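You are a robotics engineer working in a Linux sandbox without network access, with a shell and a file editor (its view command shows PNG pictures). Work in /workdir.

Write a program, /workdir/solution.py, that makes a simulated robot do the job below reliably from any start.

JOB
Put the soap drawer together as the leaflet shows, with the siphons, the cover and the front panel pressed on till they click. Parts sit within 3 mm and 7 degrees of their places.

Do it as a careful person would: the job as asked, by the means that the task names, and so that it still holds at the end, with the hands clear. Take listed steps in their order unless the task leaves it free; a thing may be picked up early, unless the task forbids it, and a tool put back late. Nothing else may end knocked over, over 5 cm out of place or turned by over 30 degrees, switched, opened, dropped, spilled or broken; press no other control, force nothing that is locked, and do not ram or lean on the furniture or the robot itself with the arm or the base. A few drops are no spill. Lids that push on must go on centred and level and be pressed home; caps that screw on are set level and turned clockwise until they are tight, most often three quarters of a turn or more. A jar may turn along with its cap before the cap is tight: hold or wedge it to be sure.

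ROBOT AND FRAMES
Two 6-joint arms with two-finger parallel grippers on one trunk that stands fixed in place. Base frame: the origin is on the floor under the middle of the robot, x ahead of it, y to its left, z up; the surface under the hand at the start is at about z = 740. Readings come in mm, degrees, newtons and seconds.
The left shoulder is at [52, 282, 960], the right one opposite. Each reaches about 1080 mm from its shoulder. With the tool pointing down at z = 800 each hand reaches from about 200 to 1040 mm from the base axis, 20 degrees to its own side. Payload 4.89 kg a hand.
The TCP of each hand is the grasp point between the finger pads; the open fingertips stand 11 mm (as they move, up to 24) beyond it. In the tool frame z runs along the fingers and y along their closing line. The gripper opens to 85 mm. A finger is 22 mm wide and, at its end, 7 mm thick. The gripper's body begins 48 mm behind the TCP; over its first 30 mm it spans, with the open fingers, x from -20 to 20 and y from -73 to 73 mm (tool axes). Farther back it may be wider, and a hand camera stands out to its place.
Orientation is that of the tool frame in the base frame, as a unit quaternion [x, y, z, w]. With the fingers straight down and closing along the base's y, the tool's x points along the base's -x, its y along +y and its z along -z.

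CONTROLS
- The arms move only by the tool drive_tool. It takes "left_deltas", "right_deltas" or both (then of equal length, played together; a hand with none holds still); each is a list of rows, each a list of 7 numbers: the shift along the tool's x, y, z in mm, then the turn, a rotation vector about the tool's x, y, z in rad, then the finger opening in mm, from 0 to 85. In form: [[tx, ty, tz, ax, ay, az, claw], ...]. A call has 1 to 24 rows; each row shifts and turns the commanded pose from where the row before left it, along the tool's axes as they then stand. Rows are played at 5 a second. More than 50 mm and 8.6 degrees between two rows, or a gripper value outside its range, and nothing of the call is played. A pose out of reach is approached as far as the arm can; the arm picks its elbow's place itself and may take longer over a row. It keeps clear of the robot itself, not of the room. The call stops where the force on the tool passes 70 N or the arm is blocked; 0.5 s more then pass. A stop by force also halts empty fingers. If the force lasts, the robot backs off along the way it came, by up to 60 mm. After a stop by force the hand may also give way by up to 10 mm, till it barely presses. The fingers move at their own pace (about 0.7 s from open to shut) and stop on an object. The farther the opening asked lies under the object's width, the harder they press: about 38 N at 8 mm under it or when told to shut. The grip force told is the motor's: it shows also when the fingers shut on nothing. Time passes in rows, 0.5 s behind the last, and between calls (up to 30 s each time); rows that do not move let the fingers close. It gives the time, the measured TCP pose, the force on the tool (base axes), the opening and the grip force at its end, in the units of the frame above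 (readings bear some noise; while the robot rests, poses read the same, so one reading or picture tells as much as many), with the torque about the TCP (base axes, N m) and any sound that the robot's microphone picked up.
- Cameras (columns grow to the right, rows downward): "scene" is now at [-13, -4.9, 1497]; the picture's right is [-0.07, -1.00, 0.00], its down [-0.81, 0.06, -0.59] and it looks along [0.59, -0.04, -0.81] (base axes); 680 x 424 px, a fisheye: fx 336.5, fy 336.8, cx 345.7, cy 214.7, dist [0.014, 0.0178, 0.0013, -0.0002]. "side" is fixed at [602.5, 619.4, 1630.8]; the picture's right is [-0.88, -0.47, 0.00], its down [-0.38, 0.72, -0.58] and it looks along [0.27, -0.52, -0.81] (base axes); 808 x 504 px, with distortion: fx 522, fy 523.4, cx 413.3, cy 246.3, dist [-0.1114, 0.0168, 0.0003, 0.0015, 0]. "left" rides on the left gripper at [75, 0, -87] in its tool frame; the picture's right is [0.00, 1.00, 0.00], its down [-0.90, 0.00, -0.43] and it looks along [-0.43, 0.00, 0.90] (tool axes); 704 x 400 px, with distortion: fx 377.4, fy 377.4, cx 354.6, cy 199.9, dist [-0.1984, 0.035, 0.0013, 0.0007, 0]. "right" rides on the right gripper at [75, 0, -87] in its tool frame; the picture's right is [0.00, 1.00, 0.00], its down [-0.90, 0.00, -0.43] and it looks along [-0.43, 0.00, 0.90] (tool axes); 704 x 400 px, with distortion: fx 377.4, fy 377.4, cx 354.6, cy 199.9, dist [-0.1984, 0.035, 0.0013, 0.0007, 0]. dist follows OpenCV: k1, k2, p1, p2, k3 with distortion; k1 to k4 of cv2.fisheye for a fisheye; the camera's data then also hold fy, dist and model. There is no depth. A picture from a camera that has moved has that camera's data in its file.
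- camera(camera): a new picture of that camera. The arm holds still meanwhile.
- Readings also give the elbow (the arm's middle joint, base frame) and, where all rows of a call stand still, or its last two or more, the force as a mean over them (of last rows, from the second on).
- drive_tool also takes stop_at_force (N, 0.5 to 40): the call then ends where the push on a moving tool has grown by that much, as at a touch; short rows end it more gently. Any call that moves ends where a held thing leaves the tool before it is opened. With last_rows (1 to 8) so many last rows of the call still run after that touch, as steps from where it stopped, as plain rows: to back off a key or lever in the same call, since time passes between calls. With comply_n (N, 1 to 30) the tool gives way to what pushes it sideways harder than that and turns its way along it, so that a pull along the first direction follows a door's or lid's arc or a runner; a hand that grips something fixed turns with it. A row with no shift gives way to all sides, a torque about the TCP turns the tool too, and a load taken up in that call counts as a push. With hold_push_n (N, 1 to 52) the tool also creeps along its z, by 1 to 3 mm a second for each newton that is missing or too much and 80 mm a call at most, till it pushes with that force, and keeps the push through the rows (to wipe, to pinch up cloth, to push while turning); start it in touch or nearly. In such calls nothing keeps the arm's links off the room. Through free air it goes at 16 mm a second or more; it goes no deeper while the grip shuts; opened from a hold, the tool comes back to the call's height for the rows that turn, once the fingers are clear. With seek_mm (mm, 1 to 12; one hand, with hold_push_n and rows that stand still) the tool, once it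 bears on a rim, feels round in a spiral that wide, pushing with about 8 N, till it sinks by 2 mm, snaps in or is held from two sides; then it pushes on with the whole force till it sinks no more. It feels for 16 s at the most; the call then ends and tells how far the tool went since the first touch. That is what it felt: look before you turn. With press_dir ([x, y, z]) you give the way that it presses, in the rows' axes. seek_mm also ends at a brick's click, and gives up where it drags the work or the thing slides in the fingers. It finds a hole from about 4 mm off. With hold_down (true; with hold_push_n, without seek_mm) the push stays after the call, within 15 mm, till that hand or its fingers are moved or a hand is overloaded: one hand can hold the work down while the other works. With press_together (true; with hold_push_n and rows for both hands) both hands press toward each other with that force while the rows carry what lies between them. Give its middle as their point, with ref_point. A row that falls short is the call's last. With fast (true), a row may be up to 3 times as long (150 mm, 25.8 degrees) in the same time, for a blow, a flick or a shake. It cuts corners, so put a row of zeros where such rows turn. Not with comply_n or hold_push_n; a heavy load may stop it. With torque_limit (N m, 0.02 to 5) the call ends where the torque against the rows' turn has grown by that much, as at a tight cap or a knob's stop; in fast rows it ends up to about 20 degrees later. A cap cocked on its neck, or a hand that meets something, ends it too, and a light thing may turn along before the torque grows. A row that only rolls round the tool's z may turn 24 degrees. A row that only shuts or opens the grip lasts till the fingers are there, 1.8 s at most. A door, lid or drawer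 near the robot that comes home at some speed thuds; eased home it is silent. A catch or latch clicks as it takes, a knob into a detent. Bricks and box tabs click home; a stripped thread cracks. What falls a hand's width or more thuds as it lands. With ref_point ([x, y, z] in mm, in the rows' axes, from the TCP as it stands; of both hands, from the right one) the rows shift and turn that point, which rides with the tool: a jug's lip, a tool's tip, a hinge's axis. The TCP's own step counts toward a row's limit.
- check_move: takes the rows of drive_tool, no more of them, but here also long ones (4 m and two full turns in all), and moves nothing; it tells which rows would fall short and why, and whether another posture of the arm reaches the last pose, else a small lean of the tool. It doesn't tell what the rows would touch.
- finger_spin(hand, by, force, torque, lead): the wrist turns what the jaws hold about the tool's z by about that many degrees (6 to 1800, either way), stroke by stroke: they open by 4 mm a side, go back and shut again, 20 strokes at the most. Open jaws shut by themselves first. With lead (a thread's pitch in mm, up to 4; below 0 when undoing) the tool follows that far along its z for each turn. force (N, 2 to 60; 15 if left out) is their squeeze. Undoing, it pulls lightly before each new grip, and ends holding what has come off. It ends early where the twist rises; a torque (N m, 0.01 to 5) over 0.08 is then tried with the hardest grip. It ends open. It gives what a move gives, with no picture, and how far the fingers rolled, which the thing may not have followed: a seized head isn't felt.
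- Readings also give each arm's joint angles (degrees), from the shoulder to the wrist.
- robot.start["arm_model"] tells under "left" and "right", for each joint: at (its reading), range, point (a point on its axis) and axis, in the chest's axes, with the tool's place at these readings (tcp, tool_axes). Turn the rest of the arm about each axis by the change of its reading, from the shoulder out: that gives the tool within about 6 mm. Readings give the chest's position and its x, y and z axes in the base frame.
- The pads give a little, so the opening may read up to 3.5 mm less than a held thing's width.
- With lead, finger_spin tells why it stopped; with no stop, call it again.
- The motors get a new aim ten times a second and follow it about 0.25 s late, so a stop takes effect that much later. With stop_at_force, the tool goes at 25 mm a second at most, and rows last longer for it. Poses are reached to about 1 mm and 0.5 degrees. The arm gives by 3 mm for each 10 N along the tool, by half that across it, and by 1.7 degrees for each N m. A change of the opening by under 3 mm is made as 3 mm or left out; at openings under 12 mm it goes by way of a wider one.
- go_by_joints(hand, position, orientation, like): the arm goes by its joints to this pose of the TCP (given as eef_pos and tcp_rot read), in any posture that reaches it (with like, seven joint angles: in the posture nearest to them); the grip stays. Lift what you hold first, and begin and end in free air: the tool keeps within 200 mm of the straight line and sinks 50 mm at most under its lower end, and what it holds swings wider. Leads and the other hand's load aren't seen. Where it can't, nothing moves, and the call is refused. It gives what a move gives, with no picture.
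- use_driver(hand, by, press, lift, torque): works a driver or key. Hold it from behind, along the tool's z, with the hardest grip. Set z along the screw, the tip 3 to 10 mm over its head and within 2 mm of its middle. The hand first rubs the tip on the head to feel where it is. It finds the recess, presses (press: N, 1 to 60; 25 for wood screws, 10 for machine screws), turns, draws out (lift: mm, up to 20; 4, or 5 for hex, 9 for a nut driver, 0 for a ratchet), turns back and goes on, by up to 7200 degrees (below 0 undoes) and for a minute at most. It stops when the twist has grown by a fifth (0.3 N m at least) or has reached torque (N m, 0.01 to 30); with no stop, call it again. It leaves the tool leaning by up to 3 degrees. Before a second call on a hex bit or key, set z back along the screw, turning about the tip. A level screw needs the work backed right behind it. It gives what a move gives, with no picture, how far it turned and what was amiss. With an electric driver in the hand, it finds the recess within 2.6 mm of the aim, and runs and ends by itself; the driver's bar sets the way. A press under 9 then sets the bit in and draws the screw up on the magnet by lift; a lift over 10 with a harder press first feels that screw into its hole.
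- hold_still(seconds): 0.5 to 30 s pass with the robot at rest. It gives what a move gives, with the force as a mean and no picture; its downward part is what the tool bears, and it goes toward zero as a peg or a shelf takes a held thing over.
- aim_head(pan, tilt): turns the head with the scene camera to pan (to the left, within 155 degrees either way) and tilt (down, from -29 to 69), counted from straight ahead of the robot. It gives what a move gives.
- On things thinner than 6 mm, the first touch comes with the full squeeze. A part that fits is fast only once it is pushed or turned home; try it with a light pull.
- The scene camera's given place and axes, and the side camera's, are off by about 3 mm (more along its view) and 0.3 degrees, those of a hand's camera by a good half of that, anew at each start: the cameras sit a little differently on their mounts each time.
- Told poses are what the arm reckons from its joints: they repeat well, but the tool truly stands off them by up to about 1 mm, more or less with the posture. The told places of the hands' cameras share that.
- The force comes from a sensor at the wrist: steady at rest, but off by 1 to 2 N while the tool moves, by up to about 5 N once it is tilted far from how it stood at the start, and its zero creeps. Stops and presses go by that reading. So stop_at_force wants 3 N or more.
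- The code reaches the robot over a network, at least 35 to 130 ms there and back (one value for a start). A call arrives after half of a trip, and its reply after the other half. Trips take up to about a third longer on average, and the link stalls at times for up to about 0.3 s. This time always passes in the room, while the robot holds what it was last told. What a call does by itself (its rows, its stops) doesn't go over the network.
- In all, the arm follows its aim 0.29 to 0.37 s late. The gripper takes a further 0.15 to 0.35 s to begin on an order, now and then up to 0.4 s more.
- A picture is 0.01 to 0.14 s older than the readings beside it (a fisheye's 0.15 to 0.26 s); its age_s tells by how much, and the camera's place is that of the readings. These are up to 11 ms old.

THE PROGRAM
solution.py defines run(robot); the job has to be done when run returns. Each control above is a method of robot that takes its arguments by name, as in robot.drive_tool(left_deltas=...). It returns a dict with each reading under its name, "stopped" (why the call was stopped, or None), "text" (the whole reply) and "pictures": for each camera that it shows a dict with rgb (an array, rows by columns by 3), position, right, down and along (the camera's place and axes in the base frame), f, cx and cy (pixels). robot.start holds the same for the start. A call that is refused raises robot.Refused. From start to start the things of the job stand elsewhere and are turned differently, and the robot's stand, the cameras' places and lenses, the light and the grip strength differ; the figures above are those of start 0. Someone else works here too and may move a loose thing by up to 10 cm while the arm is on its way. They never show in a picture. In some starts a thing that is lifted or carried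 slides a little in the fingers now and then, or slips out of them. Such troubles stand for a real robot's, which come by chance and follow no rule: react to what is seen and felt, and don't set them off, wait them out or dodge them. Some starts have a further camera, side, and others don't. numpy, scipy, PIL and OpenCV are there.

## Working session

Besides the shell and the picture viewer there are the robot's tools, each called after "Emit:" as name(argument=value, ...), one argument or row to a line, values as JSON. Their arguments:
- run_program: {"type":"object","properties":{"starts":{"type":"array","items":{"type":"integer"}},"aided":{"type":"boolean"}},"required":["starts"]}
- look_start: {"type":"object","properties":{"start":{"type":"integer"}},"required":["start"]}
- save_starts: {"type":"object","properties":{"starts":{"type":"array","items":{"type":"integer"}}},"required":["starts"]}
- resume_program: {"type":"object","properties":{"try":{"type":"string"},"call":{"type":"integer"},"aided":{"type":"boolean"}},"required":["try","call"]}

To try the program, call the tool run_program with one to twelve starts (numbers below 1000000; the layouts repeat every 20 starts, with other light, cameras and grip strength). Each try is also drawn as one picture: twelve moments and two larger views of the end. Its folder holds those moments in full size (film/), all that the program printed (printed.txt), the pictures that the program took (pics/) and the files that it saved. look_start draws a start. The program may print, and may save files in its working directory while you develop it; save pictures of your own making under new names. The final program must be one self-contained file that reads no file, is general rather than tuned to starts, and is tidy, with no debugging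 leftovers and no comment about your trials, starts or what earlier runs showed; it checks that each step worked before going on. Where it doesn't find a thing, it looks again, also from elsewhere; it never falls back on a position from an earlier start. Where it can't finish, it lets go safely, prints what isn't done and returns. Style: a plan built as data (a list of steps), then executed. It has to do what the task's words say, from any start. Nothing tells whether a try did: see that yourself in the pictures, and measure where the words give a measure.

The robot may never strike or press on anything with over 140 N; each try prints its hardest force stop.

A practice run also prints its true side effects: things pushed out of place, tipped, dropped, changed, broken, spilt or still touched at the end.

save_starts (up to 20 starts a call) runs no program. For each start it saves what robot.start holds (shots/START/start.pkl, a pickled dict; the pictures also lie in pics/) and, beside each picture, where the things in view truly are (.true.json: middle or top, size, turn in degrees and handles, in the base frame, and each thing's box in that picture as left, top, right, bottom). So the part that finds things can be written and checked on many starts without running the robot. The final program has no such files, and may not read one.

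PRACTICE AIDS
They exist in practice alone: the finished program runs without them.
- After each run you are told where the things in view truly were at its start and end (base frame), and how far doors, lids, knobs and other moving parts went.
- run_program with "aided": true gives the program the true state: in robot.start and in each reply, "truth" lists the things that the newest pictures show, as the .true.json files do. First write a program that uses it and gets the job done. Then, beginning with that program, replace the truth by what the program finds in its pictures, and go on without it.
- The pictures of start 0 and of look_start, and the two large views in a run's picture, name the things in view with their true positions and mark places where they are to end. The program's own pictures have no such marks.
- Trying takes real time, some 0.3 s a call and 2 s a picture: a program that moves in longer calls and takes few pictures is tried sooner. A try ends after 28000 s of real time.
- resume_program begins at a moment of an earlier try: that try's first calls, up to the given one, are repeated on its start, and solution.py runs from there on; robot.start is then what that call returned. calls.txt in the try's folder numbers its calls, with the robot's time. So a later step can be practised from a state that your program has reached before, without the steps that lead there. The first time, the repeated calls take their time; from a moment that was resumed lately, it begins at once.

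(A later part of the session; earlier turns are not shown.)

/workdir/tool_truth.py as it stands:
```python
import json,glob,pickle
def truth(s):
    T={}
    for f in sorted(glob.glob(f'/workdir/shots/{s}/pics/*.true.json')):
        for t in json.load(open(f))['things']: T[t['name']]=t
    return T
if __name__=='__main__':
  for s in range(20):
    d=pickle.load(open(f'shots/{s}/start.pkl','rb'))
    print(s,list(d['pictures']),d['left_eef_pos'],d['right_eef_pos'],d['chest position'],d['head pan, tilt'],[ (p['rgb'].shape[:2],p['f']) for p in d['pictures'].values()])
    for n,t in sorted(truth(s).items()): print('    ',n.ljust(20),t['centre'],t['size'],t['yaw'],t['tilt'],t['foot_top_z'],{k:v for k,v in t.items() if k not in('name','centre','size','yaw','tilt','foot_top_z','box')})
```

```bash
cd /workdir && cat dev/src/60_arms.py dev/src/80_job.py
```

```text
# ----------------------------------------------------------------------------
# Driving the robot
# ----------------------------------------------------------------------------

class Mishap(Exception):
    """Something went otherwise than planned."""


class Rig:
    """The robot with its latest readings."""

    def __init__(self, robot):
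        self.robot, self.reading = robot, robot.start
        self.table_hues = {}
        self.clicks = 0
        self.arms = [Arm(self, "left"), Arm(self, "right")]

    def call(self, control, **arguments):
        try:
            reply = getattr(self.robot, control)(**arguments)
        except self.robot.Refused as refusal:
            raise Mishap(f"{control} was refused: {refusal}") from refusal
        self.reading = {**self.reading, **reply}
        self.clicks += "click" in reply["text"].lower()
        return reply

    def view(self, camera, offset=0.0):
        """A new picture. The first one of each camera has to show the table as a whole."""
        picture = self.call("camera", camera=camera)["pictures"][camera]
        view = View(picture, offset, np.vstack([arm.balls() for arm in self.arms]),
                    self.table_hues.get(camera))
        self.table_hues[camera] = view.table_hue
        return view


class Arm:
    def __init__(self, rig, side):
        self.rig, self.side = rig, side
        self.linkage = Linkage(np.add(rig.reading["chest position"],
                                      rig.reading["arm_model"][side]["point"][0]))
        self.aim, self.claw = self.tool, 85.0
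        self.camera_offset = None
        self.held = self.in_hand = None

    @property
    def tool(self):
        return pose(Rotation.from_quat(self.read("tcp_rot")).as_matrix(), self.read("eef_pos"))

    @property
    def gap(self):
        return self.read("finger_gap")

    def read(self, name):
        return self.rig.reading[f"{self.side}_{name}"]

    def balls(self):
        return self.linkage.balls(self.linkage.posture(self.tool), self.gap)

    def own_side(self, T):
        """A pose meant for the left arm, mirrored if this is the right one."""
        return self.linkage.mirror @ T @ self.linkage.mirror

    def view(self):
        if self.camera_offset is None:
            self._calibrate()
        return self.rig.view(self.side, self.tool[:3, :3] @ self.camera_offset)

    def _calibrate(self):
        """Measure how far the camera is off its told place, by the open fingers that it shows."""
        view = View(self.rig.call("camera", camera=self.side)["pictures"][self.side])
        pads = fit(OPEN_PADS, self.tool, [view], self.tool, (2, 2, 3, 0.01, 0.01, 0.01),
                   reaches=(20, 12, 6, 4))
        self.camera_offset = -(inverse(self.tool) @ pads.pose)[:3, 3] * (pads.support > 0.6)

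    def move(self, *goals, step=45.0, **options):
        """Go through tool poses in straight lines. Tells whether the last one was reached."""
        marks = [self.aim]
        for goal in goals:
            start = marks[-1]
            leg = inverse(start) @ goal
            d = np.append(leg[:3, 3], np.degrees(rotation_vector(leg)))
            count = int(max(np.linalg.norm(d[:3]) / step, np.linalg.norm(d[3:]) / 8.4)) + 1
            marks += [start @ twist(d * i / count) for i in range(1, count)] + [goal]
        marks.append(marks[-1])
        for first in range(0, len(marks) - 1, 24):
            stretch = marks[first:first + 25]
            if self._play([inverse(a) @ b for a, b in zip(stretch, stretch[1:])], **options):
                self.aim = self.tool
                return False
            self.aim = stretch[-1]
        self._correct_aim()
        return True

    def _play(self, legs, **options):
        rows = [[*map(float, (*leg[:3, 3], *rotation_vector(leg), self.claw))] for leg in legs]
        return self.rig.call("drive_tool", **{f"{self.side}_deltas": rows}, **options)["stopped"]

    def _correct_aim(self):
        """Readings scatter round the commanded pose, so they correct it a share at a time."""
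        off = inverse(self.aim) @ self.tool
        d = np.append(off[:3, 3], np.degrees(rotation_vector(off)))
        self.aim = self.tool if np.abs(d).max() > 2.5 else self.aim @ twist(0.35 * d)

    def go(self, *goals, **options):
        if not self.move(*goals, **options):
            raise Mishap(f"the {self.side} hand was {self.rig.reading['stopped']}")

    def set_fingers(self, opening):
        if self.claw != min(opening, 85.0):
            self.claw = min(opening, 85.0)
            self._play([np.eye(4)] * 2)

    def press(self, force, direction):
        """Push in a direction of the base frame, then ease off."""
        self._play([np.eye(4)] * 6, hold_push_n=force,
                   press_dir=(direction @ self.aim[:3, :3]).tolist())
        self.aim = self.tool
# ----------------------------------------------------------------------------
# The steps
# ----------------------------------------------------------------------------

PARKED = shift(500, 400, 1110) @ turn(Z, -35) @ DOWN
OUTLOOKS = (shift(640, 170, 1120) @ turn(Y, 10) @ DOWN,
            shift(700, 290, 1120) @ turn(Z, -10) @ turn(Y, 4) @ DOWN)
TOUCH_N = 6.0
PRESSES_N = (20.0, 36.0, 52.0)
NUDGES = ((0, 0), (0, 0), (0.8, 0.8), (-0.8, -0.8), (0.8, -0.8), (-0.8, 0.8),
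          (2, 0), (-2, 0), (0, 2), (0, -2))
ATTEMPTS = 6
SEEN = 0.55  # a fit with less support than this has not found its thing


def offset_between(thing, a, b):
    """How far a thing's middle is off (mm) and by how much it is turned (degrees)."""
    turns = Rotation.from_matrix((inverse(a) @ b @ thing.twins)[:, :3, :3]).magnitude()
    turned = angle_between(a[:3, 2], b[:3, 2]) if thing.twins is ALL_ROUND else np.degrees(turns.min())
    return np.linalg.norm(carry(a, thing.shape.middle) - carry(b, thing.shape.middle)), turned


class Job:
    def __init__(self, robot):
        self.rig = Rig(robot)
        self.bench = Bench(self.rig.arms)
        self.last_view = None

    # Getting about

    def travel(self, arm, goal):
        if np.abs(goal - arm.aim).max() > 0.02:
            arm.go(*self.bench.route(arm, goal))

    def park(self, *but):
        for arm in self.rig.arms:
            parked = arm.own_side(PARKED)
            if arm not in but and np.linalg.norm((parked - arm.aim)[:3, 3]) > 5:
                self.travel(arm, parked)

    # Looking

    def survey(self):
        """Find everything that is loose, in new pictures from the head and from both hands."""
        self.park()
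        self.rig.call("aim_head", pan=0, tilt=42)
        views = [self.rig.view("scene")]
        for arm in self.rig.arms:
            arm.set_fingers(85)
            for outlook in OUTLOOKS:
                self.travel(arm, arm.own_side(outlook))
                views.append(arm.view())
            self.park()
        finder = Finder(views)
        for thing in THINGS:
            if thing not in self.bench.fitted:
                result = finder.find(thing)
                if result.support > SEEN:
                    finder.found[thing] = result.pose
            if thing is DRAWER and DRAWER in finder.found:
                finder.align_on(DRAWER, result.pose)
                finder.found.update({part: result.pose @ part.seat for part in self.bench.fitted})
        self.bench.table = finder.table
        self.bench.loose = {thing: T for thing, T in finder.found.items()
                            if thing not in self.bench.fitted}

    def locate(self, thing, view, covers=()):
        """Measure a loose thing again; tells how far it is from where it was thought to be."""
        before = self.bench.loose[thing]
        covers = [*covers, *self.bench.obstacles(thing),
                  *((part.shape, self.bench.seat(part)) for part in self.bench.fitted)]
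        result = fit_resting(thing, before, [view], covers)
        if result.support < SEEN:
            raise Mishap(f"the {thing.name} is not where it was")
        self.bench.loose[thing] = result.pose
        return offset_between(thing, before, result.pose)[0]

    def locate_in_hand(self, arm, view):
        thing, tool = arm.held, arm.tool
        pads = tool @ shift(0, 0, fingertip(arm.gap) - 7)
        for doubt, reaches in (((1.5, 0.5, 1.5, 0.4, 2, 0.5), (14, 6, 4, 4)),
                               ((4, 0.5, 5, 0.4, 10, 0.5), (40, 20, 10, 4, 4))):
            result = fit(thing, tool @ arm.in_hand, [view], pads, doubt, reaches=reaches)
            if result.support > 0.7:
                break
        if arm.gap < 1 or result.support < SEEN:
            raise Mishap(f"the {thing.name} has slipped")
        arm.in_hand = inverse(tool) @ result.pose

    # Handling

    def grip(self, thing, handling):
        arm, grasp, loose = handling.arm, handling.grasp, self.bench.loose
        self.park(arm)
        arm.set_fingers(grasp.width + SPARE)
        self.travel(arm, loose[thing] @ grasp.pose @ STANDOFF)
        self.locate(thing, arm.view())
        goal = loose[thing] @ grasp.pose
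        arm.go(goal @ STANDOFF @ shift(0, 0, 15))
        arm.go(goal, stop_at_force=TOUCH_N, step=5)
        if self.locate(thing, arm.view()) > 4:
            raise Mishap(f"the {thing.name} has moved")
        arm.set_fingers(0)
        if not grasp.width - 3.5 < arm.gap < grasp.width + 2:
            arm.set_fingers(grasp.width + SPARE)
            raise Mishap(f"the fingers did not close on the {thing.name}")
        del loose[thing]
        arm.held, arm.in_hand = thing, inverse(grasp.pose)

    def pick(self, part, handling):
        arm = handling.arm
        self.grip(part, handling)
        arm.go(shift(0, 0, LIFT) @ arm.aim, step=10)
        self.locate_in_hand(arm, arm.view())

    def let_go(self, arm, place):
        self.bench.loose[arm.held] = place
        arm.held = None
        arm.set_fingers(arm.gap + SPARE)
        arm.go(arm.aim @ STANDOFF, step=12)

    def put_down(self, arm, station):
        place = self.bench.best_twin(arm, station, LIFT)
        self.travel(arm, shift(0, 0, LIFT) @ place @ inverse(arm.in_hand))
        self.locate_in_hand(arm, arm.view())
        goal = place @ inverse(arm.in_hand)
        arm.go(shift(0, 0, LIFT - 5) @ goal)
        arm.go(shift(0, 0, 5) @ goal, stop_at_force=TOUCH_N, step=5)
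        arm.move(shift(0, 0, -4) @ goal, stop_at_force=3, step=0.8)
        self.let_go(arm, place)

    def line_up(self, arm, twin):
        """The tool pose that seats the held part, from one picture of both part and drawer."""
        part = arm.held
        for _ in range(3):
            view = arm.view()
            self.locate_in_hand(arm, view)
            self.locate(DRAWER, view, [(part.shape, arm.tool @ arm.in_hand)])
            goal = self.bench.seat(part) @ twin @ inverse(arm.in_hand)
            hover = shift(0, 0, part.entry + HOVER) @ goal
            if np.linalg.norm((hover - arm.tool)[:3, 3]) < 3:
                break
            arm.go(hover, step=10)
        return goal

    def insert(self, arm):
        part = arm.held
        place = self.bench.best_twin(arm, self.bench.seat(part), part.entry + HOVER)
        twin, above = inverse(self.bench.seat(part)) @ place, shift(0, 0, part.entry + HOVER)
        self.travel(arm, above @ place @ inverse(arm.in_hand))
        for nudge in NUDGES:
            goal = shift(place[:3, :2] @ nudge) @ self.line_up(arm, twin)
            arm.go(shift(0, 0, -4) @ above @ goal)
            clicks = self.rig.clicks
            arm.move(shift(0, 0, -6) @ goal, stop_at_force=TOUCH_N, step=3)
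            if arm.tool[2, 3] - goal[2, 3] < min(8, 0.7 * part.entry):
                break
            arm.go(shift(0, 0, (above @ goal - arm.aim)[2, 3]) @ arm.aim, step=8)
        else:
            raise Mishap(f"the {part.name} does not go in")
        for force in PRESSES_N:
            if part.clicks and self.rig.clicks == clicks:
                arm.press(force, -Z)
        self.let_go(arm, self.bench.seat(part))
        view = arm.view()
        self.locate(DRAWER, view)
        self.locate(part, view)
        del self.bench.loose[part]
        self.bench.fitted.append(part)

    # Steps of the plan

    def bring_in_reach(self, *parts):
        handling = self.bench.drawer_handling(parts)
        if handling:
            arm = handling.arm
            self.grip(DRAWER, handling)
            arm.go(handling.station @ handling.grasp.pose, step=5)
            self.let_go(arm, handling.station)
            self.locate(DRAWER, arm.view())

    def assemble(self, part):
        for _ in range(5):
            for thing in (DRAWER, part):
                if thing not in self.bench.loose:
                    raise Mishap(f"the {thing.name} is nowhere to be seen")
            handling = self.bench.handling(part)
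            self.pick(part, handling)
            if handling.station is None:
                return self.insert(handling.arm)
            self.put_down(handling.arm, handling.station)
            self.locate(part, handling.arm.view())
        raise Mishap(f"no grasp of the {part.name} leads to its place")

    def recover(self):
        for arm in self.rig.arms:
            if arm.held and arm.gap < 1:
                arm.held = None
            if arm.tool[2, 3] < TABLE_Z + 150:
                arm.move(shift(0, 0, 50) @ arm.aim if arm.held else arm.aim @ STANDOFF, step=10)
            if arm.held:
                raise SystemExit
        self.survey()


PARTS = (FLAP, BLUE_SIPHON, YELLOW_SIPHON, COVER, PANEL)
PLAN = [
    ("look the table over", Job.survey, ()),
    ("have the drawer within reach", Job.bring_in_reach, PARTS),
    ("slide the flap down between its ribs", Job.assemble, (FLAP,)),
    ("press the blue siphon onto its post", Job.assemble, (BLUE_SIPHON,)),
    ("press the yellow siphon onto its post", Job.assemble, (YELLOW_SIPHON,)),
    ("press the cover on over the siphons", Job.assemble, (COVER,)),
    ("press the front panel down its rail", Job.assemble, (PANEL,)),
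    ("take the hands away", Job.park, ()),
]


def run(robot):
    job = Job(robot)
    for number, (title, action, arguments) in enumerate(PLAN):
        for attempt in range(ATTEMPTS):
            try:
                if attempt:
                    job.recover()
                action(job, *arguments)
                break
            except Mishap as mishap:
                print(f"{title}: {mishap}")
        else:
            print("Not done:", "; ".join(step[0] for step in PLAN[number:]))
            return
    print("The soap drawer is put together.")
```

```bash
cd /workdir && cat dev/src/30_view.py dev/src/40_search.py
```

```text
# ----------------------------------------------------------------------------
# Pictures, and fitting the models to them
# ----------------------------------------------------------------------------

def sample(image, pixels, outside=None):
    """An image's values at an array of (column, row) places."""
    flat = pixels.reshape(-1, 2).astype(np.float32)
    grid = np.resize(flat, (len(flat) // 1000 + 1, 1000, 2))
    border = cv2.BORDER_REPLICATE if outside is None else cv2.BORDER_CONSTANT
    values = cv2.remap(image, grid, None, cv2.INTER_LINEAR, borderMode=border,
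                       borderValue=outside or 0)
    channels = image.shape[2:]
    return values.reshape(-1, *channels)[:len(flat)].reshape(pixels.shape[:-1] + channels)


class View:
    """One picture: its camera, its colour classes and what the robot hides in it."""

    def __init__(self, picture, offset=0.0, robot_balls=(), table_hue=None):
        self.eye = np.array(picture["position"], float) + offset
        u, _, v = np.linalg.svd([picture["right"], picture["down"], picture["along"]])
        self.axes = u @ v
        self.focal = np.array([picture["f"], picture.get("fy", picture["f"])])
        self.centre = np.array([picture["cx"], picture["cy"]]) - 0.5
        self.lens = np.append(picture.get("dist", []), np.zeros(5))[:5]
        self.fisheye = picture.get("model") == "fisheye"
        self.rgb = np.asarray(picture["rgb"], np.float32)
        self._classify(table_hue)
        self._draw_robot(np.reshape(robot_balls, (-1, 4)))

    def project(self, points):
        q = (points - self.eye) @ self.axes.T
        xy = q[..., :2] / np.maximum(q[..., 2:], 1.0)
        square = (xy ** 2).sum(-1, keepdims=True) + 1e-12
        if self.fisheye:
            angle = np.arctan(np.sqrt(square))
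            xy = xy / np.sqrt(square) * angle * np.polyval([*self.lens[3::-1], 1], angle ** 2)
        else:
            k1, k2, p1, p2, k3 = self.lens
            square, skew = np.minimum(square, 3.0), np.array([p2, p1])
            xy = (xy * (np.polyval([k3, k2, k1, 1], square) + 2 * (xy @ skew)[..., None])
                  + square * skew)
        return xy * self.focal + self.centre

    def _classify(self, table_hue):
        """Soft masks of the colours, each judged against the table's own hue."""
        logs = np.log(cv2.GaussianBlur(self.rgb, (0, 0), 0.8) + 8)
        level = logs.mean(-1)
        hue = logs - level[..., None]
        if table_hue is None:
            spots = np.array(list(itertools.product(range(450, 950, 10), range(-400, 400, 10),
                                                    [TABLE_Z])))
            pixels = self.project(spots)
            lit = sample(level, pixels, 0) > np.percentile(level, 25)
            table_hue = np.median(sample(hue, pixels[lit]), axis=0)
        self.table_hue = table_hue
        hue -= table_hue
        self.table = np.abs(hue).max(-1) < 0.035
        self.level = level - np.median(level[self.table] if self.table.any() else level)
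        r, g, b = hue.transpose(2, 0, 1)
        classes = {
            "pale": ((r + b) / 2 - g + 0.05 * self.level - 0.025) / 0.06
                    - np.maximum(np.abs(r - b) - 0.18, 0) * 12,
            "blue": (b - r - 0.25) / 0.25,
            "yellow": (g - b - 0.2) / 0.2,
            "wood": np.minimum((r - b - 0.1) / 0.12, (0.4 - g + b) / 0.1),
            "dark": (0.05 - self.level) / 0.3,
        }
        self.classes = {name: np.clip(value, 0, 1) for name, value in classes.items()}

    def _draw_robot(self, balls):
        self.free_range = np.full(self.level.shape, 1e4, np.float32)
        depth = (balls[:, :3] - self.eye) @ self.axes[2]
        reach = np.linalg.norm(balls[:, :3] - self.eye, axis=1)
        shown = (depth > 0.45 * reach) & (reach > 1.5 * balls[:, 3])
        ring = np.linspace(0, 2 * np.pi, 12, endpoint=False)[:, None]
        for i in sorted(np.flatnonzero(shown), key=lambda i: balls[i, 3] - reach[i]):
            ray = unit(balls[i, :3] - self.eye)
            u = unit(np.cross(ray, self.axes[1]))
            rim = balls[i, :3] + balls[i, 3] * (np.cos(ring) * u + np.sin(ring) * np.cross(ray, u))
            cv2.fillConvexPoly(self.free_range, np.rint(self.project(rim)).astype(np.int32),
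                               float(reach[i] - balls[i, 3]))
        self.free_range = cv2.erode(self.free_range, np.ones((5, 5), np.uint8))

    def sees(self, points, covers=()):
        """Which points lie in the picture, behind neither the robot nor a cover (shape, pose)."""
        seen = (sample(self.free_range, self.project(points), 0)
                > np.linalg.norm(points - self.eye, axis=-1))
        for shape, T in covers:
            seen &= ~shape.cuts(carry(inverse(T), points), carry(inverse(T), self.eye))
        return seen


def edge_profiles(thing, T, frame, view, covers, offsets):
    """Across each visible edge point of a thing: how much each pixel offset looks like
    that edge, and how far the point moves with each of the six motions in the frame."""
    to_thing = inverse(T)
    point, along, inward, top, outline = thing.shape.visible_edges(carry(to_thing, view.eye),
                                                                  to_thing[:3, 2])
    used = view.sees(carry(T, point), covers) & (outline | (top & (thing.shading > 0)))
    point, top, outline = carry(T, point[used]), top[used, None], outline[used, None]
    pixel = view.project(point)

    def moved(by):
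        return view.project(point + by) - pixel

    tangent = unit(moved(0.1 * along[used] @ T[:3, :3].T))
    normal = tangent[:, ::-1] * [1, -1]
    normal *= -np.sign((normal * moved(0.1 * inward[used] @ T[:3, :3].T)).sum(1, keepdims=True))
    axes = frame[:3, :3].T
    motions = [*axes, *(np.radians(np.cross(axis, point - frame[:3, 3])) for axis in axes)]
    slopes = np.column_stack([10 * (moved(0.1 * m) * normal).sum(1) for m in motions])

    line = pixel[:, None] + offsets[:, None] * normal[:, None]
    colour = np.mean([sample(view.rgb, line + side * tangent[:, None])
                      for side in (-2, -1, 0, 1, 2)], axis=0)
    fall = -ndimage.gaussian_filter1d(colour, 1.3, axis=1, order=1, mode="nearest")
    fall *= 40 / (colour.mean((1, 2), keepdims=True) + 30)
    lighter = fall.mean(-1)
    shading = np.where(top, lighter, 0.5 * np.abs(lighter))
    tinted = outline * (fall @ TINTS[thing.colour])
    return np.maximum(thing.shading * shading + tinted, 0), slopes


@dataclass
class Fit:
    pose: np.ndarray
    support: float = 0.0  # share of the visible edge points that the pictures bear out


def fit(thing, guess, views, frame, doubt, covers=(), reaches=(14, 6, 4, 4)):
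    """Fit a thing's edges to pictures. doubt gives the standard errors of the guess:
    three shifts (mm) and three turns (degrees) in the frame."""
    doubt, d = np.array(doubt, float), np.zeros(6)
    in_frame = inverse(frame) @ guess
    for reach in reaches:
        offsets = np.arange(-reach, reach + 0.1, 0.5)
        found = [edge_profiles(thing, frame @ twist(d) @ in_frame, frame @ shift(d[:3]), view,
                               covers, offsets) for view in views]
        response, slopes = (np.vstack(each) for each in zip(*found))
        if len(response) < 12:
            return Fit(guess)
        strength = response / (response + 0.6)
        step = np.zeros(6)
        if reach > 8:
            tries = np.random.default_rng(0).normal(size=(4000, 6)) * doubt
            tries *= np.linspace(0, 1, len(tries))[:, None] ** 0.3
            blurred = ndimage.gaussian_filter1d(ndimage.maximum_filter1d(strength, 3), 3.0)
            index = np.clip(np.rint((tries @ slopes.T + reach) * 2), 0, len(offsets) - 1)
            score = blurred[np.arange(len(slopes)), index.astype(int)].mean(1)
            step = tries[np.argmax(score - 0.002 * ((tries / doubt) ** 2).sum(1))]
        before, here, after = response[:, :-2], response[:, 1:-1], response[:, 2:]
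        peak = (here > before) & (here >= after) & (here > 0.15)
        place = offsets[1:-1] + peak * 0.25 * (after - before) / np.maximum(
            2 * here - before - after, 1e-6)
        strength = strength[:, 1:-1] * peak
        for width in np.geomspace(min(reach / 3, 2.5), 0.8, 6):
            near = np.exp(-0.5 * ((place - (slopes @ step)[:, None]) / width) ** 2)
            weight = strength ** 2 * near
            weight /= weight.sum(1, keepdims=True) + 0.08
            weight /= width ** 2 * max(1.0, len(slopes) / 150)
            matrix = slopes.T @ (slopes * weight.sum(1, keepdims=True)) + np.diag(doubt ** -2)
            step = np.linalg.solve(matrix, slopes.T @ (weight * place).sum(1) - d / doubt ** 2)
        d += step
    agrees = np.abs(place - (slopes @ step)[:, None]) < 1.3
    support = np.minimum((strength * agrees).max(1) / 0.4, 1).sum() / max(len(slopes), 40)
    return Fit(frame @ twist(d) @ in_frame, float(support))


def fit_resting(thing, guess, views, covers):
    """Fit a thing that lies on the table near a guess."""
    tilt = 1.5 if thing.shape.radius < 50 else 0.2
    return fit(thing, guess, views, shift(carry(guess, thing.shape.middle)),
               (4, 4, 1, tilt, tilt, min(7, 500 / thing.shape.radius)), covers)
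# ----------------------------------------------------------------------------
# Finding a thing anywhere on the table
# ----------------------------------------------------------------------------

CELL = 4.0
GRID = np.stack(np.meshgrid(np.arange(400, 1250, CELL), np.arange(-620, 620, CELL), [TABLE_Z],
                            indexing="ij"), -1)[:, :, 0]


def probes(thing, rest):
    """Points that show the colour of a resting thing, and points beside it that do not."""
    if thing is LEAFLET:
        across, up = range(-200, 201, 20), (-125, -70, -15)
        return (carry(rest, patch(across, (*up, 120), [0])),
                np.vstack([carry(rest, patch((-230, -224, -218, 218, 224, 230), up, [0])),
                           patch(across, [-76], [0])]))
    top = carry(rest, thing.shape.points)[:, 2].max()
    span = np.arange(-thing.shape.radius // CELL - 4, thing.shape.radius // CELL + 5) * CELL
    inner, outer = [], []
    for share in (0.35, 0.6, 0.87):
        layer = patch(span, span, [share * top])
        inside = thing.shape.distance(carry(inverse(rest), layer)).reshape(len(span), -1) < 2
        if thing is DRAWER:
            inside = ndimage.binary_fill_holes(inside)
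        away = ndimage.distance_transform_edt(~inside).ravel()
        inner.append(layer[away == 0])
        outer.append(layer[(away > 1.2) & (away < 4)])
    return np.vstack(inner), np.vstack(outer)


def marks_seen(thing, T, views, covers):
    """How well the light and dark patches of a thing agree with a pose: from -1 to 1."""
    total = 0.0
    for points, colour, weight in thing.marks:
        points = carry(T, points)
        values = np.concatenate([
            sample(view.classes[colour], view.project(points))[
                view.sees(points, [*covers, (thing.shape, T)])] for view in views])
        total += weight * (values - 0.3 * (weight > 0)).sum() / max(len(values), len(points))
    return total


class Finder:
    """Searches a set of views. What has been found hides its share of each picture."""

    def __init__(self, views):
        self.views = views
        self.found = {}
        green = np.any([sample(np.float32(view.table), view.project(GRID), 0) > 0.5
                        for view in views], axis=0)
        patches, _ = ndimage.label(ndimage.binary_opening(green, iterations=5))
        largest = patches == np.bincount(patches[patches > 0], minlength=1).argmax()
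        self.table = cv2.fillConvexPoly(np.zeros(green.shape, np.uint8),
                                        cv2.convexHull(cv2.findNonZero(np.uint8(largest))), 1)

    def align_on(self, thing, T):
        """Shift the cameras a little, so that all of them show a thing in the same place."""
        for view in self.views:
            alone = fit(thing, T, [view], T, (3, 3, 1, 0.01, 0.01, 0.3))
            if alone.support > 0.6:
                view.eye = view.eye + T[:3, 3] - alone.pose[:3, 3]

    def _occupancy(self, colour, height):
        """How surely each cell at a height shows a colour in all views that see it."""
        cells = GRID + height * Z
        least, count = np.ones(cells.shape[:2], np.float32), 0
        for view in self.views:
            pixels = view.project(cells)
            seen = sample(view.free_range, pixels, 0) > 5e3
            for thing, T in self.found.items():
                outline = cv2.convexHull(np.int32(view.project(carry(T, thing.shape.points))))
                area = cv2.fillConvexPoly(np.zeros(view.level.shape, np.uint8), outline, 1)
                within = seen & (sample(cv2.dilate(area, None, iterations=2), pixels) > 0)
                seen[within] = thing.colour != colour and view.sees(cells[within], [(thing.shape, T)])
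            least = np.minimum(least, np.where(seen, sample(view.classes[colour], pixels), 1))
            count = count + seen
        return least * np.array([0.2, 0.75, 1], np.float32)[np.minimum(count, 2)]

    def _guesses(self, thing):
        """For each rest, the places and headings on the table where its probes score best."""
        layers = {}
        for rest in thing.rests:
            inner, outer = probes(thing, rest)
            points = np.vstack([inner, outer]) / CELL
            weights = np.repeat([1 / len(inner), -0.8 / len(outer)], [len(inner), len(outer)])
            half = int(np.hypot(*points.T[:2]).max()) + 2
            row, column, level = np.rint(points + [half, half, 0]).astype(int).T
            kernels = np.zeros((level.max() + 1, 2 * half + 1, 2 * half + 1), np.float32)
            np.add.at(kernels, (level, row, column), weights)
            for k in set(level) - set(layers):
                layers[k] = self._occupancy(thing.colour, k * CELL)
            yaws, scores = spread(0, 360, min(10, 800 / thing.shape.radius)), []
            for yaw in yaws:
                spin = cv2.getRotationMatrix2D((half, half), yaw, 1)
                scores.append(sum(
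                    cv2.filter2D(layers[k], -1, cv2.warpAffine(kernels[k], spin, kernels[k].shape),
                                 borderType=cv2.BORDER_CONSTANT) for k in set(level)))
            score, best_yaw = np.max(scores, 0) * self.table, yaws[np.argmax(scores, 0)]
            for _ in range(3):
                at = np.unravel_index(score.argmax(), score.shape)
                yield score[at], shift(GRID[at]) @ turn(Z, best_yaw[at]), rest
                score[np.linalg.norm(GRID - GRID[at], axis=-1) < thing.shape.radius] = -1

    def find(self, thing):
        """The likeliest fit of a thing."""
        covers = [(other.shape, T) for other, T in self.found.items()]
        guesses = list(self._guesses(thing))
        least = max(guess[0] for guess in guesses) - 0.25
        best, best_merit = None, -np.inf
        for yaws in ((0, 180), (-40, -20, 20, 40, 160, 200)):
            for (score, stand, rest), yaw in itertools.product(guesses, yaws):
                if score < least:
                    continue
                result = fit_resting(thing, stand @ turn(Z, yaw) @ rest, self.views, covers)
                merit = (0.5 * score + result.support
                         + 0.5 * marks_seen(thing, result.pose, self.views, covers))
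                if merit > best_merit:
                    best, best_merit = result, merit
            if best.support > 0.7:
                break
        return best
```

```bash
cd /workdir && cat dev/src/50_reach.py dev/src/70_planner.py
```

```text
# ----------------------------------------------------------------------------
# Where the arms reach, and the room they take
# ----------------------------------------------------------------------------

UPPER_ARM, FOREARM, SIDESTEP, WRIST, HAND = 425.0, 392.0, 134.0, 100.0, 242.0
DOWN = turn(Y, 180)
CAMERA = shift(75, 0, -87) @ turn(Y, -25.5)


def hand_balls(gap):
    """The gripper and its camera as balls (x, y, z, radius) in the tool frame."""
    y, tip = gap / 2, fingertip(gap)
    knuckle = np.array([0, 55 + 0.085 * gap, -63 - 0.28 * gap, 14])
    joint = np.array([0, y + 24, tip - 51, 12])
    finger = [(x, y + 3.5, tip - z, 4) for x in (-7.5, 0, 7.5) for z in (3.5, 11, 19, 27, 34)]
    finger += [(0, y + 9.5, tip - 17, 7), (0, y + 12, tip - 31, 10), joint, (joint + knuckle) / 2,
               knuckle, (0, 22, -68, 22)]
    for x in (-11, 11):
        finger += [(x, y + 8, tip - 45, 8), (x, y + 20, tip - 51, 7), (x, y / 2 + 11, tip / 2 - 61, 9)]
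    finger = np.array(finger, float)
    return np.vstack([finger, finger * [1, -1, 1, 1],
                      [(0, 0, -68, 21), (0, 0, -108, 42), (50, 0, -105, 14), (80, 0, -97, 25)]])


class Linkage:
    """One arm's geometry. A posture is: the heading of the arm's plane, the wrist's reach and
    height in that plane, and the three wrist angles (radians), all as for the left arm."""

    def __init__(self, base):
        self.mirror = np.diag([1.0, np.sign(base[1]), 1.0, 1.0])
        self.base = base * self.mirror.diagonal()[:3]

    @staticmethod
    def _plane(swing, pitch):
        c, s, zero = np.cos(swing), np.sin(swing), np.zeros_like(swing)
        out, side = np.stack([c, s, zero], -1), np.stack([-s, c, zero], -1)
        return out, side, out * np.cos(pitch)[..., None] - Z * np.sin(pitch)[..., None]

    def posture(self, tools):
        T = self.mirror @ tools @ self.mirror
        x, y, z = T[..., :3, 0], T[..., :3, 1], T[..., :3, 2]
        hub = T[..., :3, 3] - HAND * z - self.base
        away = np.maximum(np.hypot(hub[..., 0], hub[..., 1]), SIDESTEP)
        swing = np.arctan2(hub[..., 1], hub[..., 0]) + np.arcsin(SIDESTEP / away)
        pitch = np.arctan2(-z[..., 0] * np.cos(swing) - z[..., 1] * np.sin(swing), -z[..., 2])
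        out, side, link = self._plane(swing, pitch)
        wrist = hub - WRIST * link
        return np.stack([swing, (wrist * out).sum(-1), wrist[..., 2], pitch,
                         np.arcsin(np.clip((z * side).sum(-1), -1, 1)),
                         np.arctan2(-(y * link).sum(-1), -(x * link).sum(-1))], -1)

    def tool(self, postures):
        swing, reach, height, pitch, lean, roll = np.moveaxis(postures, -1, 0)[..., None]
        out, side, link = self._plane(swing[..., 0], pitch[..., 0])
        z = np.cross(side, link) * np.cos(lean) + side * np.sin(lean)
        x = np.cross(z, link) * np.sin(roll) - link * np.cos(roll)
        place = self.base + reach * out + height * Z - SIDESTEP * side + WRIST * link + HAND * z
        T = np.zeros(postures.shape[:-1] + (4, 4))
        T[..., :3, :], T[..., 3, 3] = np.stack([x, np.cross(z, x), z, place], -1), 1
        return self.mirror @ T @ self.mirror

    @staticmethod
    def _bends(postures):
        reach, height = postures[..., 1], postures[..., 2]
        elbow = np.arccos(np.clip((reach ** 2 + height ** 2 - UPPER_ARM ** 2 - FOREARM ** 2)
                                  / (2 * UPPER_ARM * FOREARM), -1, 1))
        return np.arctan2(reach, height) - np.arctan2(
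            FOREARM * np.sin(elbow), UPPER_ARM + FOREARM * np.cos(elbow)), elbow

    def slack(self, postures):
        """Degrees left to the nearest limit; below zero a posture is not to be used."""
        shoulder, elbow = np.degrees(self._bends(postures))
        swing, _, _, pitch, lean, roll = np.degrees(np.moveaxis(postures, -1, 0))
        return np.min([elbow - 12, 145 - elbow, 80 - np.abs(swing), shoulder + elbow - pitch + 50,
                       200 - shoulder - elbow + pitch, 72 - np.abs(lean), 173 - np.abs(roll)], axis=0)

    def balls(self, postures, gap):
        """The whole arm as balls (x, y, z, radius) in the base frame."""
        out, side, link = self._plane(postures[..., 0], postures[..., 3])
        shoulder = self._bends(postures)[0][..., None]
        tools = self.tool(postures)
        z = tools[..., :3, 2] * self.mirror.diagonal()[:3]
        elbow = self.base + UPPER_ARM * (out * np.sin(shoulder) + Z * np.cos(shoulder))
        wrist = self.base + postures[..., 1:2] * out + postures[..., 2:3] * Z
        hub = wrist - SIDESTEP * side + WRIST * link
        rods = [(self.base - 138 * side, elbow - 138 * side, 62, 6),
                (elbow - 150 * side, elbow + 10 * side, 68, 3), (elbow, wrist, 48, 8),
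                (wrist + 25 * side, wrist - SIDESTEP * side, 47, 4),
                (hub - 125 * link, hub, 47, 4), (hub - 25 * z, hub + 95 * z, 46, 4)]
        arm = np.stack([np.insert(a + (b - a) * t, 3, radius, -1)
                        for a, b, radius, n in rods for t in np.linspace(0, 1, n)], -2)
        return np.concatenate([arm * self.mirror.diagonal(), placed(tools, hand_balls(gap))], -2)


def placed(frames, balls):
    """Balls given in a frame, or in each of many frames, in the base frame."""
    result = np.insert(balls[:, :3], 3, 1, -1) @ np.swapaxes(frames, -1, -2)
    result[..., 3] = balls[:, 3]
    return result


def clearance(balls, obstacles, enough=40.0):
    """The least gap between each set of balls and the table or an obstacle (shape, pose)."""
    gaps = np.minimum(balls[..., 2] - balls[..., 3] - TABLE_Z, enough)
    for shape, T in obstacles:
        local = carry(inverse(T), balls[..., :3])
        beyond = np.maximum(shape.points.min(0) - local, local - shape.points.max(0)).max(-1)
        near = beyond - balls[..., 3] < gaps
        gaps[near] = np.minimum(gaps[near], shape.distance(local[near]) - balls[near][:, 3])
    return gaps.min(-1)


def ball_gap(balls, others):
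    """The least gap between each set of balls and other balls."""
    apart = np.linalg.norm(balls[..., None, :3] - others[:, :3], axis=-1)
    return (apart - balls[..., None, 3] - others[:, 3]).min((-1, -2))
# ----------------------------------------------------------------------------
# Choosing hands, grasps and ways
# ----------------------------------------------------------------------------

STANDOFF = shift(0, 0, -50)  # from a grasp back to where the hand stops to look
SPARE = 12.0                 # the fingers open this much wider than the thing
LIFT = 35.0
HOVER = 10.0
REGRASP_COST = 3.0


def as_balls(thing, T):
    points = thing.shape.points
    return np.insert(carry(T, points[::max(1, len(points) // 120)]), 3, 0, 1)


def tilt_of(T):
    """By how many degrees tools lean from pointing down."""
    return np.degrees(np.arccos(np.clip(-T[..., 2, 2], -1, 1)))


def effort(arm, tools, gap, lift, obstacles):
    """The cost of working at each tool pose: infinite out of reach, or where there is no room."""
    stages = np.stack([tools, tools @ STANDOFF, shift(0, 0, lift) @ tools], -3)
    postures = arm.linkage.posture(stages)
    slack = arm.linkage.slack(postures).min(-1)
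    tilt, roll = tilt_of(tools), np.degrees(np.abs(tools[..., 2, 1]))
    usable = (slack > 0) & (tilt < 62) & (roll < 32) & (np.ptp(postures[..., 5], axis=-1) < 1)
    room = np.zeros(usable.shape)
    room[usable] = clearance(arm.linkage.balls(postures[usable], min(gap, 85)), obstacles).min(-1)
    cost = ((tilt / 30) ** 2 + (roll / 12) ** 2 + 2 * np.exp(-np.abs(slack) / 8)
            + 4 * np.exp(-np.abs(room) / 4) + 0.02 * postures[..., 0, 5] ** 2)
    return np.where(room > 1, cost, np.inf)


@dataclass
class Handling:
    """One carry: a grasp, and a place on the table to grasp anew or None for the seat."""
    arm: Arm
    grasp: Grasp
    station: np.ndarray


class Bench:
    """What is known of the table and the things on it, and the plans that follow from it."""

    def __init__(self, arms):
        self.arms = arms
        self.loose = {}
        self.fitted = []
        self.table = None

    def seat(self, part):
        return self.loose[DRAWER] @ part.seat

    def obstacles(self, *but):
        places = dict(self.loose)
        if DRAWER in places and DRAWER not in but:
            places.update({part: self.seat(part) for part in self.fitted})
        return [(thing.shape, T) for thing, T in places.items() if thing not in but]

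    def grasp_costs(self, thing, places, lift=LIFT):
        """The cost of holding a thing, by place, twin, arm and grasp."""
        obstacles = self.obstacles(thing) + [(part.shape, self.seat(part)) for part in self.fitted
                                             if thing is DRAWER]
        tools = (np.array(places)[:, None] @ thing.twins)[:, :, None] @ [g.pose for g in thing.grasps]
        widths = np.array([grasp.width for grasp in thing.grasps])
        costs = np.empty((*tools.shape[:2], len(self.arms), len(widths)))
        for (i, arm), width in itertools.product(enumerate(self.arms), set(widths)):
            costs[:, :, i, widths == width] = effort(arm, tools[:, :, widths == width],
                                                     width + SPARE, lift, obstacles)
        return costs + [grasp.cost for grasp in thing.grasps]

    def seat_costs(self, part):
        """The cost of putting a part in, by arm and grasp: the straighter, the better."""
        tilts = np.array([tilt_of(grasp.pose) for grasp in part.grasps])
        room = clearance(as_balls(part, shift(0, 0, 3) @ self.seat(part)), self.obstacles(part, DRAWER))
        costs = self.grasp_costs(part, [self.seat(part)], part.entry + HOVER)[0].min(0)
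        return costs + np.where((tilts < 46) & (room > 1), (tilts / 10) ** 2, np.inf)

    def free_spots(self, thing, *near):
        """For each point, the nearest bare spot of the table with ample room for a thing."""
        inland = ndimage.distance_transform_edt(np.pad(self.table, 1))[1:-1, 1:-1] * CELL > 110
        spots = GRID[::5, ::5][inland[::5, ::5]]
        room = np.min([shape.distance(carry(inverse(T), spots + 10 * Z))
                       for shape, T in self.obstacles(thing)], axis=0) - thing.shape.radius
        return [spots[np.argmin(np.linalg.norm(spots - point, axis=1) + 20 * np.maximum(70 - room, 0))]
                for point in near]

    def stations(self, thing, point):
        """Poses in which a thing can be set down, near a point or well within reach."""
        spots = self.free_spots(thing, point, (620, 250, TABLE_Z), (620, -250, TABLE_Z),
                                (560, 0, TABLE_Z))
        return np.array([shift(spot) @ turn(Z, yaw) @ rest for spot in spots
                         for rest in thing.rests[:thing.safe_rests] for yaw in range(0, 360, 30)])

    def handling(self, part):
        """The first carry of the cheapest chain of carries that ends in the part's seat."""
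        here = self.loose[part]
        take = self.grasp_costs(part, [here])[0]
        to_go = direct = self.seat_costs(part)
        if (take + direct).min() > direct.min() + REGRASP_COST:
            stations = self.stations(part, here[:3, 3])
            held = self.grasp_costs(part, stations).min(1)
            fare = REGRASP_COST + np.linalg.norm(stations[:, :3, 3] - here[:3, 3], axis=1) / 200
            for _ in range(3):
                by_station = held + ((held + to_go).min((1, 2)) + fare)[:, None, None]
                to_go = np.minimum(direct, by_station.min(0))
        total = take + to_go
        if not np.isfinite(total.min()):
            raise Mishap(f"there is no way to take the {part.name} to its place")
        twin, i, k = np.unravel_index(total.argmin(), total.shape)
        grasp = part.grasps[k]
        station = None if to_go[i, k] == direct[i, k] else stations[by_station[:, i, k].argmin()]
        return Handling(self.arms[i], Grasp(part.twins[twin] @ grasp.pose, grasp.width, total.min()),
                        station)

    def drawer_handling(self, parts):
        """A short pull that brings the seats within reach, or None if they are as it stands."""
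        here = self.loose[DRAWER]

        def seats_cost(T):
            trial = Bench(self.arms)
            trial.loose, trial.fitted = {**self.loose, DRAWER: T}, self.fitted
            return sum(min(trial.seat_costs(part).min(), 100) for part in parts)

        best, best_cost = None, seats_cost(here) - 2 * REGRASP_COST
        if best_cost < 2 * len(parts):
            return None
        take = self.grasp_costs(DRAWER, [here])[0, 0]
        for way, length, yaw in itertools.product(range(90, 271, 30), (25, 42), (0, -12, 12, -22, 22)):
            T = shift(length * turn(Z, way)[:3, 0]) @ here @ turn(Z, yaw)
            if clearance(as_balls(DRAWER, T @ shift(0, 0, 9)), self.obstacles(DRAWER)) < 8:
                continue
            carry_costs = take + self.grasp_costs(DRAWER, [T])[0, 0]
            cost = seats_cost(T) + carry_costs.min() / 2 + length / 40 + abs(yaw) / 15
            if cost < best_cost:
                i, k = np.unravel_index(carry_costs.argmin(), take.shape)
                best, best_cost = Handling(self.arms[i], DRAWER.grasps[k], T), cost
        return best

    def best_twin(self, arm, place, lift):
        """Of the poses that look the same at a place, the handiest for what an arm holds."""
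        places = place @ arm.held.twins
        costs = effort(arm, places @ inverse(arm.in_hand), arm.gap + SPARE / 2, lift, self.obstacles())
        if not np.isfinite(costs.min()):
            raise Mishap(f"the {arm.held.name} does not sit in the fingers so that it can be placed")
        return places[costs.argmin()]

    def route(self, arm, goal):
        """Tool poses that lead to a goal, clear of the things and of the other arm."""
        linkage, obstacles = arm.linkage, self.obstacles()
        others = np.vstack([other.balls() for other in self.arms if other is not arm])
        ends = linkage.posture(np.array([arm.aim, goal]))
        heights = np.array([arm.aim[2, 3], goal[2, 3]])
        for rise, pull in ((None, 1), (0, 1), (50, 1), (50, 0.85), (120, 1), (120, 0.8), (200, 0.7)):
            raised = ends.copy()
            if rise is not None:
                raised[:, 2] += np.maximum(min(heights.max(), TABLE_Z + 250) + rise - heights, 0)
                limit = np.maximum(np.hypot(*ends.T[1:3]), 780) * pull
                raised[:, 1] = np.minimum(raised[:, 1],
                                          np.sqrt(np.maximum(limit ** 2 - raised[:, 2] ** 2, 300 ** 2)))
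            corners = [ends[0], *raised, ends[1]]
            postures = [ends[0]]
            for a, b in zip(corners, corners[1:]):
                change = np.abs(b - a) * (900, 1, 1, 320, 320, 270)
                postures += list(np.linspace(a, b, int(np.ceil(np.linalg.norm(change) / 16)) + 1)[1:])
            postures = np.array(postures)
            tools, balls = linkage.tool(postures), linkage.balls(postures, arm.gap)
            if arm.held:
                balls = np.hstack([balls, placed(tools, as_balls(arm.held, arm.in_hand))])
            room = np.minimum(clearance(balls, obstacles), ball_gap(balls, others) / 2)
            steps = np.arange(len(room))
            wanted = np.minimum(np.minimum(room[0] + steps, room[-1] + steps[::-1]) - 3, 18)
            if np.all(room >= wanted) and room[-1] > 0:
                return [*tools[2:-1:2], goal]
        raise Mishap(f"the {arm.side} arm has no free way")
```

```bash
cd /workdir && cat dev/dbg.py dev/t_plan.py dev/mont.py; ls runs/006_start5; grep -v "joints allow" runs/006_start5/log.txt | wc -l
```

```text
import json,glob,sys,pickle
sys.path.insert(0,'/workdir')
np.set_printoptions(precision=2,suppress=True,linewidth=200)
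def loadpic(f):
    d=json.load(open(f.replace('.png','.json'))); d['rgb']=cv2.imread(f)[...,::-1].copy(); return d
def six(T): return np.r_[T[:3,3],np.degrees(rotation_vector(T))]
def overlay(view,items,sc=2,crop=None,pad=20,allp=False):
    im=cv2.resize(view.rgb[...,::-1].astype(np.uint8),None,fx=sc,fy=sc,interpolation=cv2.INTER_CUBIC); U=[]
    for shape,T in items:
        p,al,inw,top,out=shape.visible_edges(carry(inverse(T),view.eye),inverse(T)[:3,2]); P=carry(T,p); ok=view.sees(P); u=(view.project(P)+.5)*sc-.5; U.append(u)
        for a,o,t,l in zip(u,ok,top,out):
            if abs(a).max()<1e4: cv2.circle(im,(int(a[0]*8),int(a[1]*8)),8,(0,0,255) if o and (t or l) else (255,0,255) if o else (0,200,200),-1,cv2.LINE_AA,3)
    if crop:
        c=(U[0].min(0)+U[0].max(0))/2; im=cv2.getRectSubPix(im,crop,(float(c[0]),float(c[1])))
    return im
def grid(ims,cols,out='/workdir/v/a.jpg'):
    h=max(i.shape[0] for i in ims);w=max(i.shape[1] for i in ims)
    ims=[cv2.copyMakeBorder(i,0,h-i.shape[0],0,w-i.shape[1],0) for i in ims]
    while len(ims)%cols: ims.append(np.zeros_like(ims[0]))
    cv2.imwrite(out,np.vstack([np.hstack(ims[i:i+cols]) for i in range(0,len(ims),cols)]),[cv2.IMWRITE_JPEG_QUALITY,90])
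def ortho(view,T,o,u,v,ur,vr,s,g=5,gamma=1):
    U,V=np.meshgrid(np.arange(ur[0],ur[1],1/s),np.arange(vr[1],vr[0],-1/s))
    m=view.project(carry(T,np.array(o)+U[...,None]*u+V[...,None]*v)).astype(np.float32)
    im=cv2.remap(view.rgb[...,::-1].copy(),m[...,0],m[...,1],cv2.INTER_CUBIC); lo,hi=np.percentile(im,[.5,99.8]); im=(255*((im-lo)/(hi-lo)).clip(0,1)**gamma).astype(np.uint8); ov=im.copy()
    A=range(int(np.ceil(ur[0]/g))*g,ur[1],g);B=range(int(np.ceil(vr[0]/g))*g,vr[1],g)
    for a in A: x=int((a-ur[0])*s); cv2.line(ov,(x,0),(x,9999),(0,0,255),1)
    for a in B: y=int((vr[1]-a)*s); cv2.line(ov,(0,y),(9999,y),(0,0,255),1)
    im=cv2.addWeighted(im,.7,ov,.3,0)
    for a in A: cv2.putText(im,str(a),(int((a-ur[0])*s)+1,10),0,.35,(0,0,255),1)
    for a in B: cv2.putText(im,str(a),(0,int((vr[1]-a)*s)-1),0,.35,(0,0,255),1)
    return im
import glob,time,sys
for f in sorted(glob.glob('src/*.py'))+['dbg.py']: exec(open(f).read())
from tool_truth import truth
from types import SimpleNamespace as NS
def world(s):
    tr=truth(s); W={}
    def put(th,n,rest,dy=0):
        t=tr[n]; W[th]=shift(*t['centre'][:2],740)@turn(Z,t['yaw']+dy)@th.rests[rest]
    put(DRAWER,'soap drawer',0); W[DRAWER]=W[DRAWER]@shift(-4,0,0); put(FLAP,'liquid flap',1); put(BLOCK,'liquid flap',0); put(COVER,'siphon cover',0)
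    put(BLUE_SIPHON,'softener siphon',int(tr['softener siphon']['tilt']>45),180); put(YELLOW_SIPHON,'bleach siphon',int(tr['bleach siphon']['tilt']>45),180)
    ly=tr['drawer front panel']['tilt']>45; put(PANEL,'drawer front panel',3*ly,180*ly)
    W[LEAFLET]=pickle.load(open(f'world{s}.pkl','rb'))[0]['leaflet']
    return W
if __name__=='__main__':
 for s in map(int,sys.argv[1:]):
  rig=Rig(NS(start=pickle.load(open(f'../shots/{s}/start.pkl','rb')))); b=Bench(rig.arms); b.loose=world(s); b.table=pickle.load(open(f'world{s}.pkl','rb'))[1]; t0=time.time()
  print(s,np.array([b.seat_costs(p).min() for p in PARTS]).round(1),end=' ')
  h=b.drawer_handling(PARTS)
  if h: print('DR',six(inverse(b.loose[DRAWER])@h.station)[[0,1,5]].round(),end=' '); b.loose[DRAWER]=h.station
  for p in PARTS:
    print('|',end='')
    try:
      for i in range(5):
        h=b.handling(p); print(f'{h.arm.side[0]}{h.grasp.width:.0f}/{tilt_of(h.grasp.pose):.0f}/{tilt_of(b.loose[p]@h.grasp.pose):.0f}:{h.grasp.cost:.0f}',end=' ')
        if h.station is None: break
        b.loose[p]=h.station
    except Mishap as e: print('FAIL',end='')
    del b.loose[p]; b.fitted.append(p)
  print(' %.0fs'%(time.time()-t0))
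import sys,cv2,numpy as np,glob
# mont.py out cols scale files...
out,cols,sc=sys.argv[1],int(sys.argv[2]),float(sys.argv[3]); fs=sys.argv[4:]
ims=[]
for f in fs:
    im=cv2.imread(f); im=cv2.resize(im,None,fx=sc,fy=sc,interpolation=cv2.INTER_CUBIC if sc>1 else cv2.INTER_AREA)
    cv2.putText(im,'/'.join(f.split('/')[-3::2])[-32:],(3,12),0,0.4,(0,0,255),1); ims.append(im)
h=max(i.shape[0] for i in ims);w=max(i.shape[1] for i in ims)
ims=[cv2.copyMakeBorder(i,0,h-i.shape[0],0,w-i.shape[1],0) for i in ims]
while len(ims)%cols: ims.append(np.zeros_like(ims[0]))
cv2.imwrite(out,np.vstack([np.hstack(ims[i:i+cols]) for i in range(0,len(ims),cols)]),[cv2.IMWRITE_JPEG_QUALITY,92])
calls.txt
film
film.png
fits.pkl
log.txt
pics
printed.txt
solution.py
71
```

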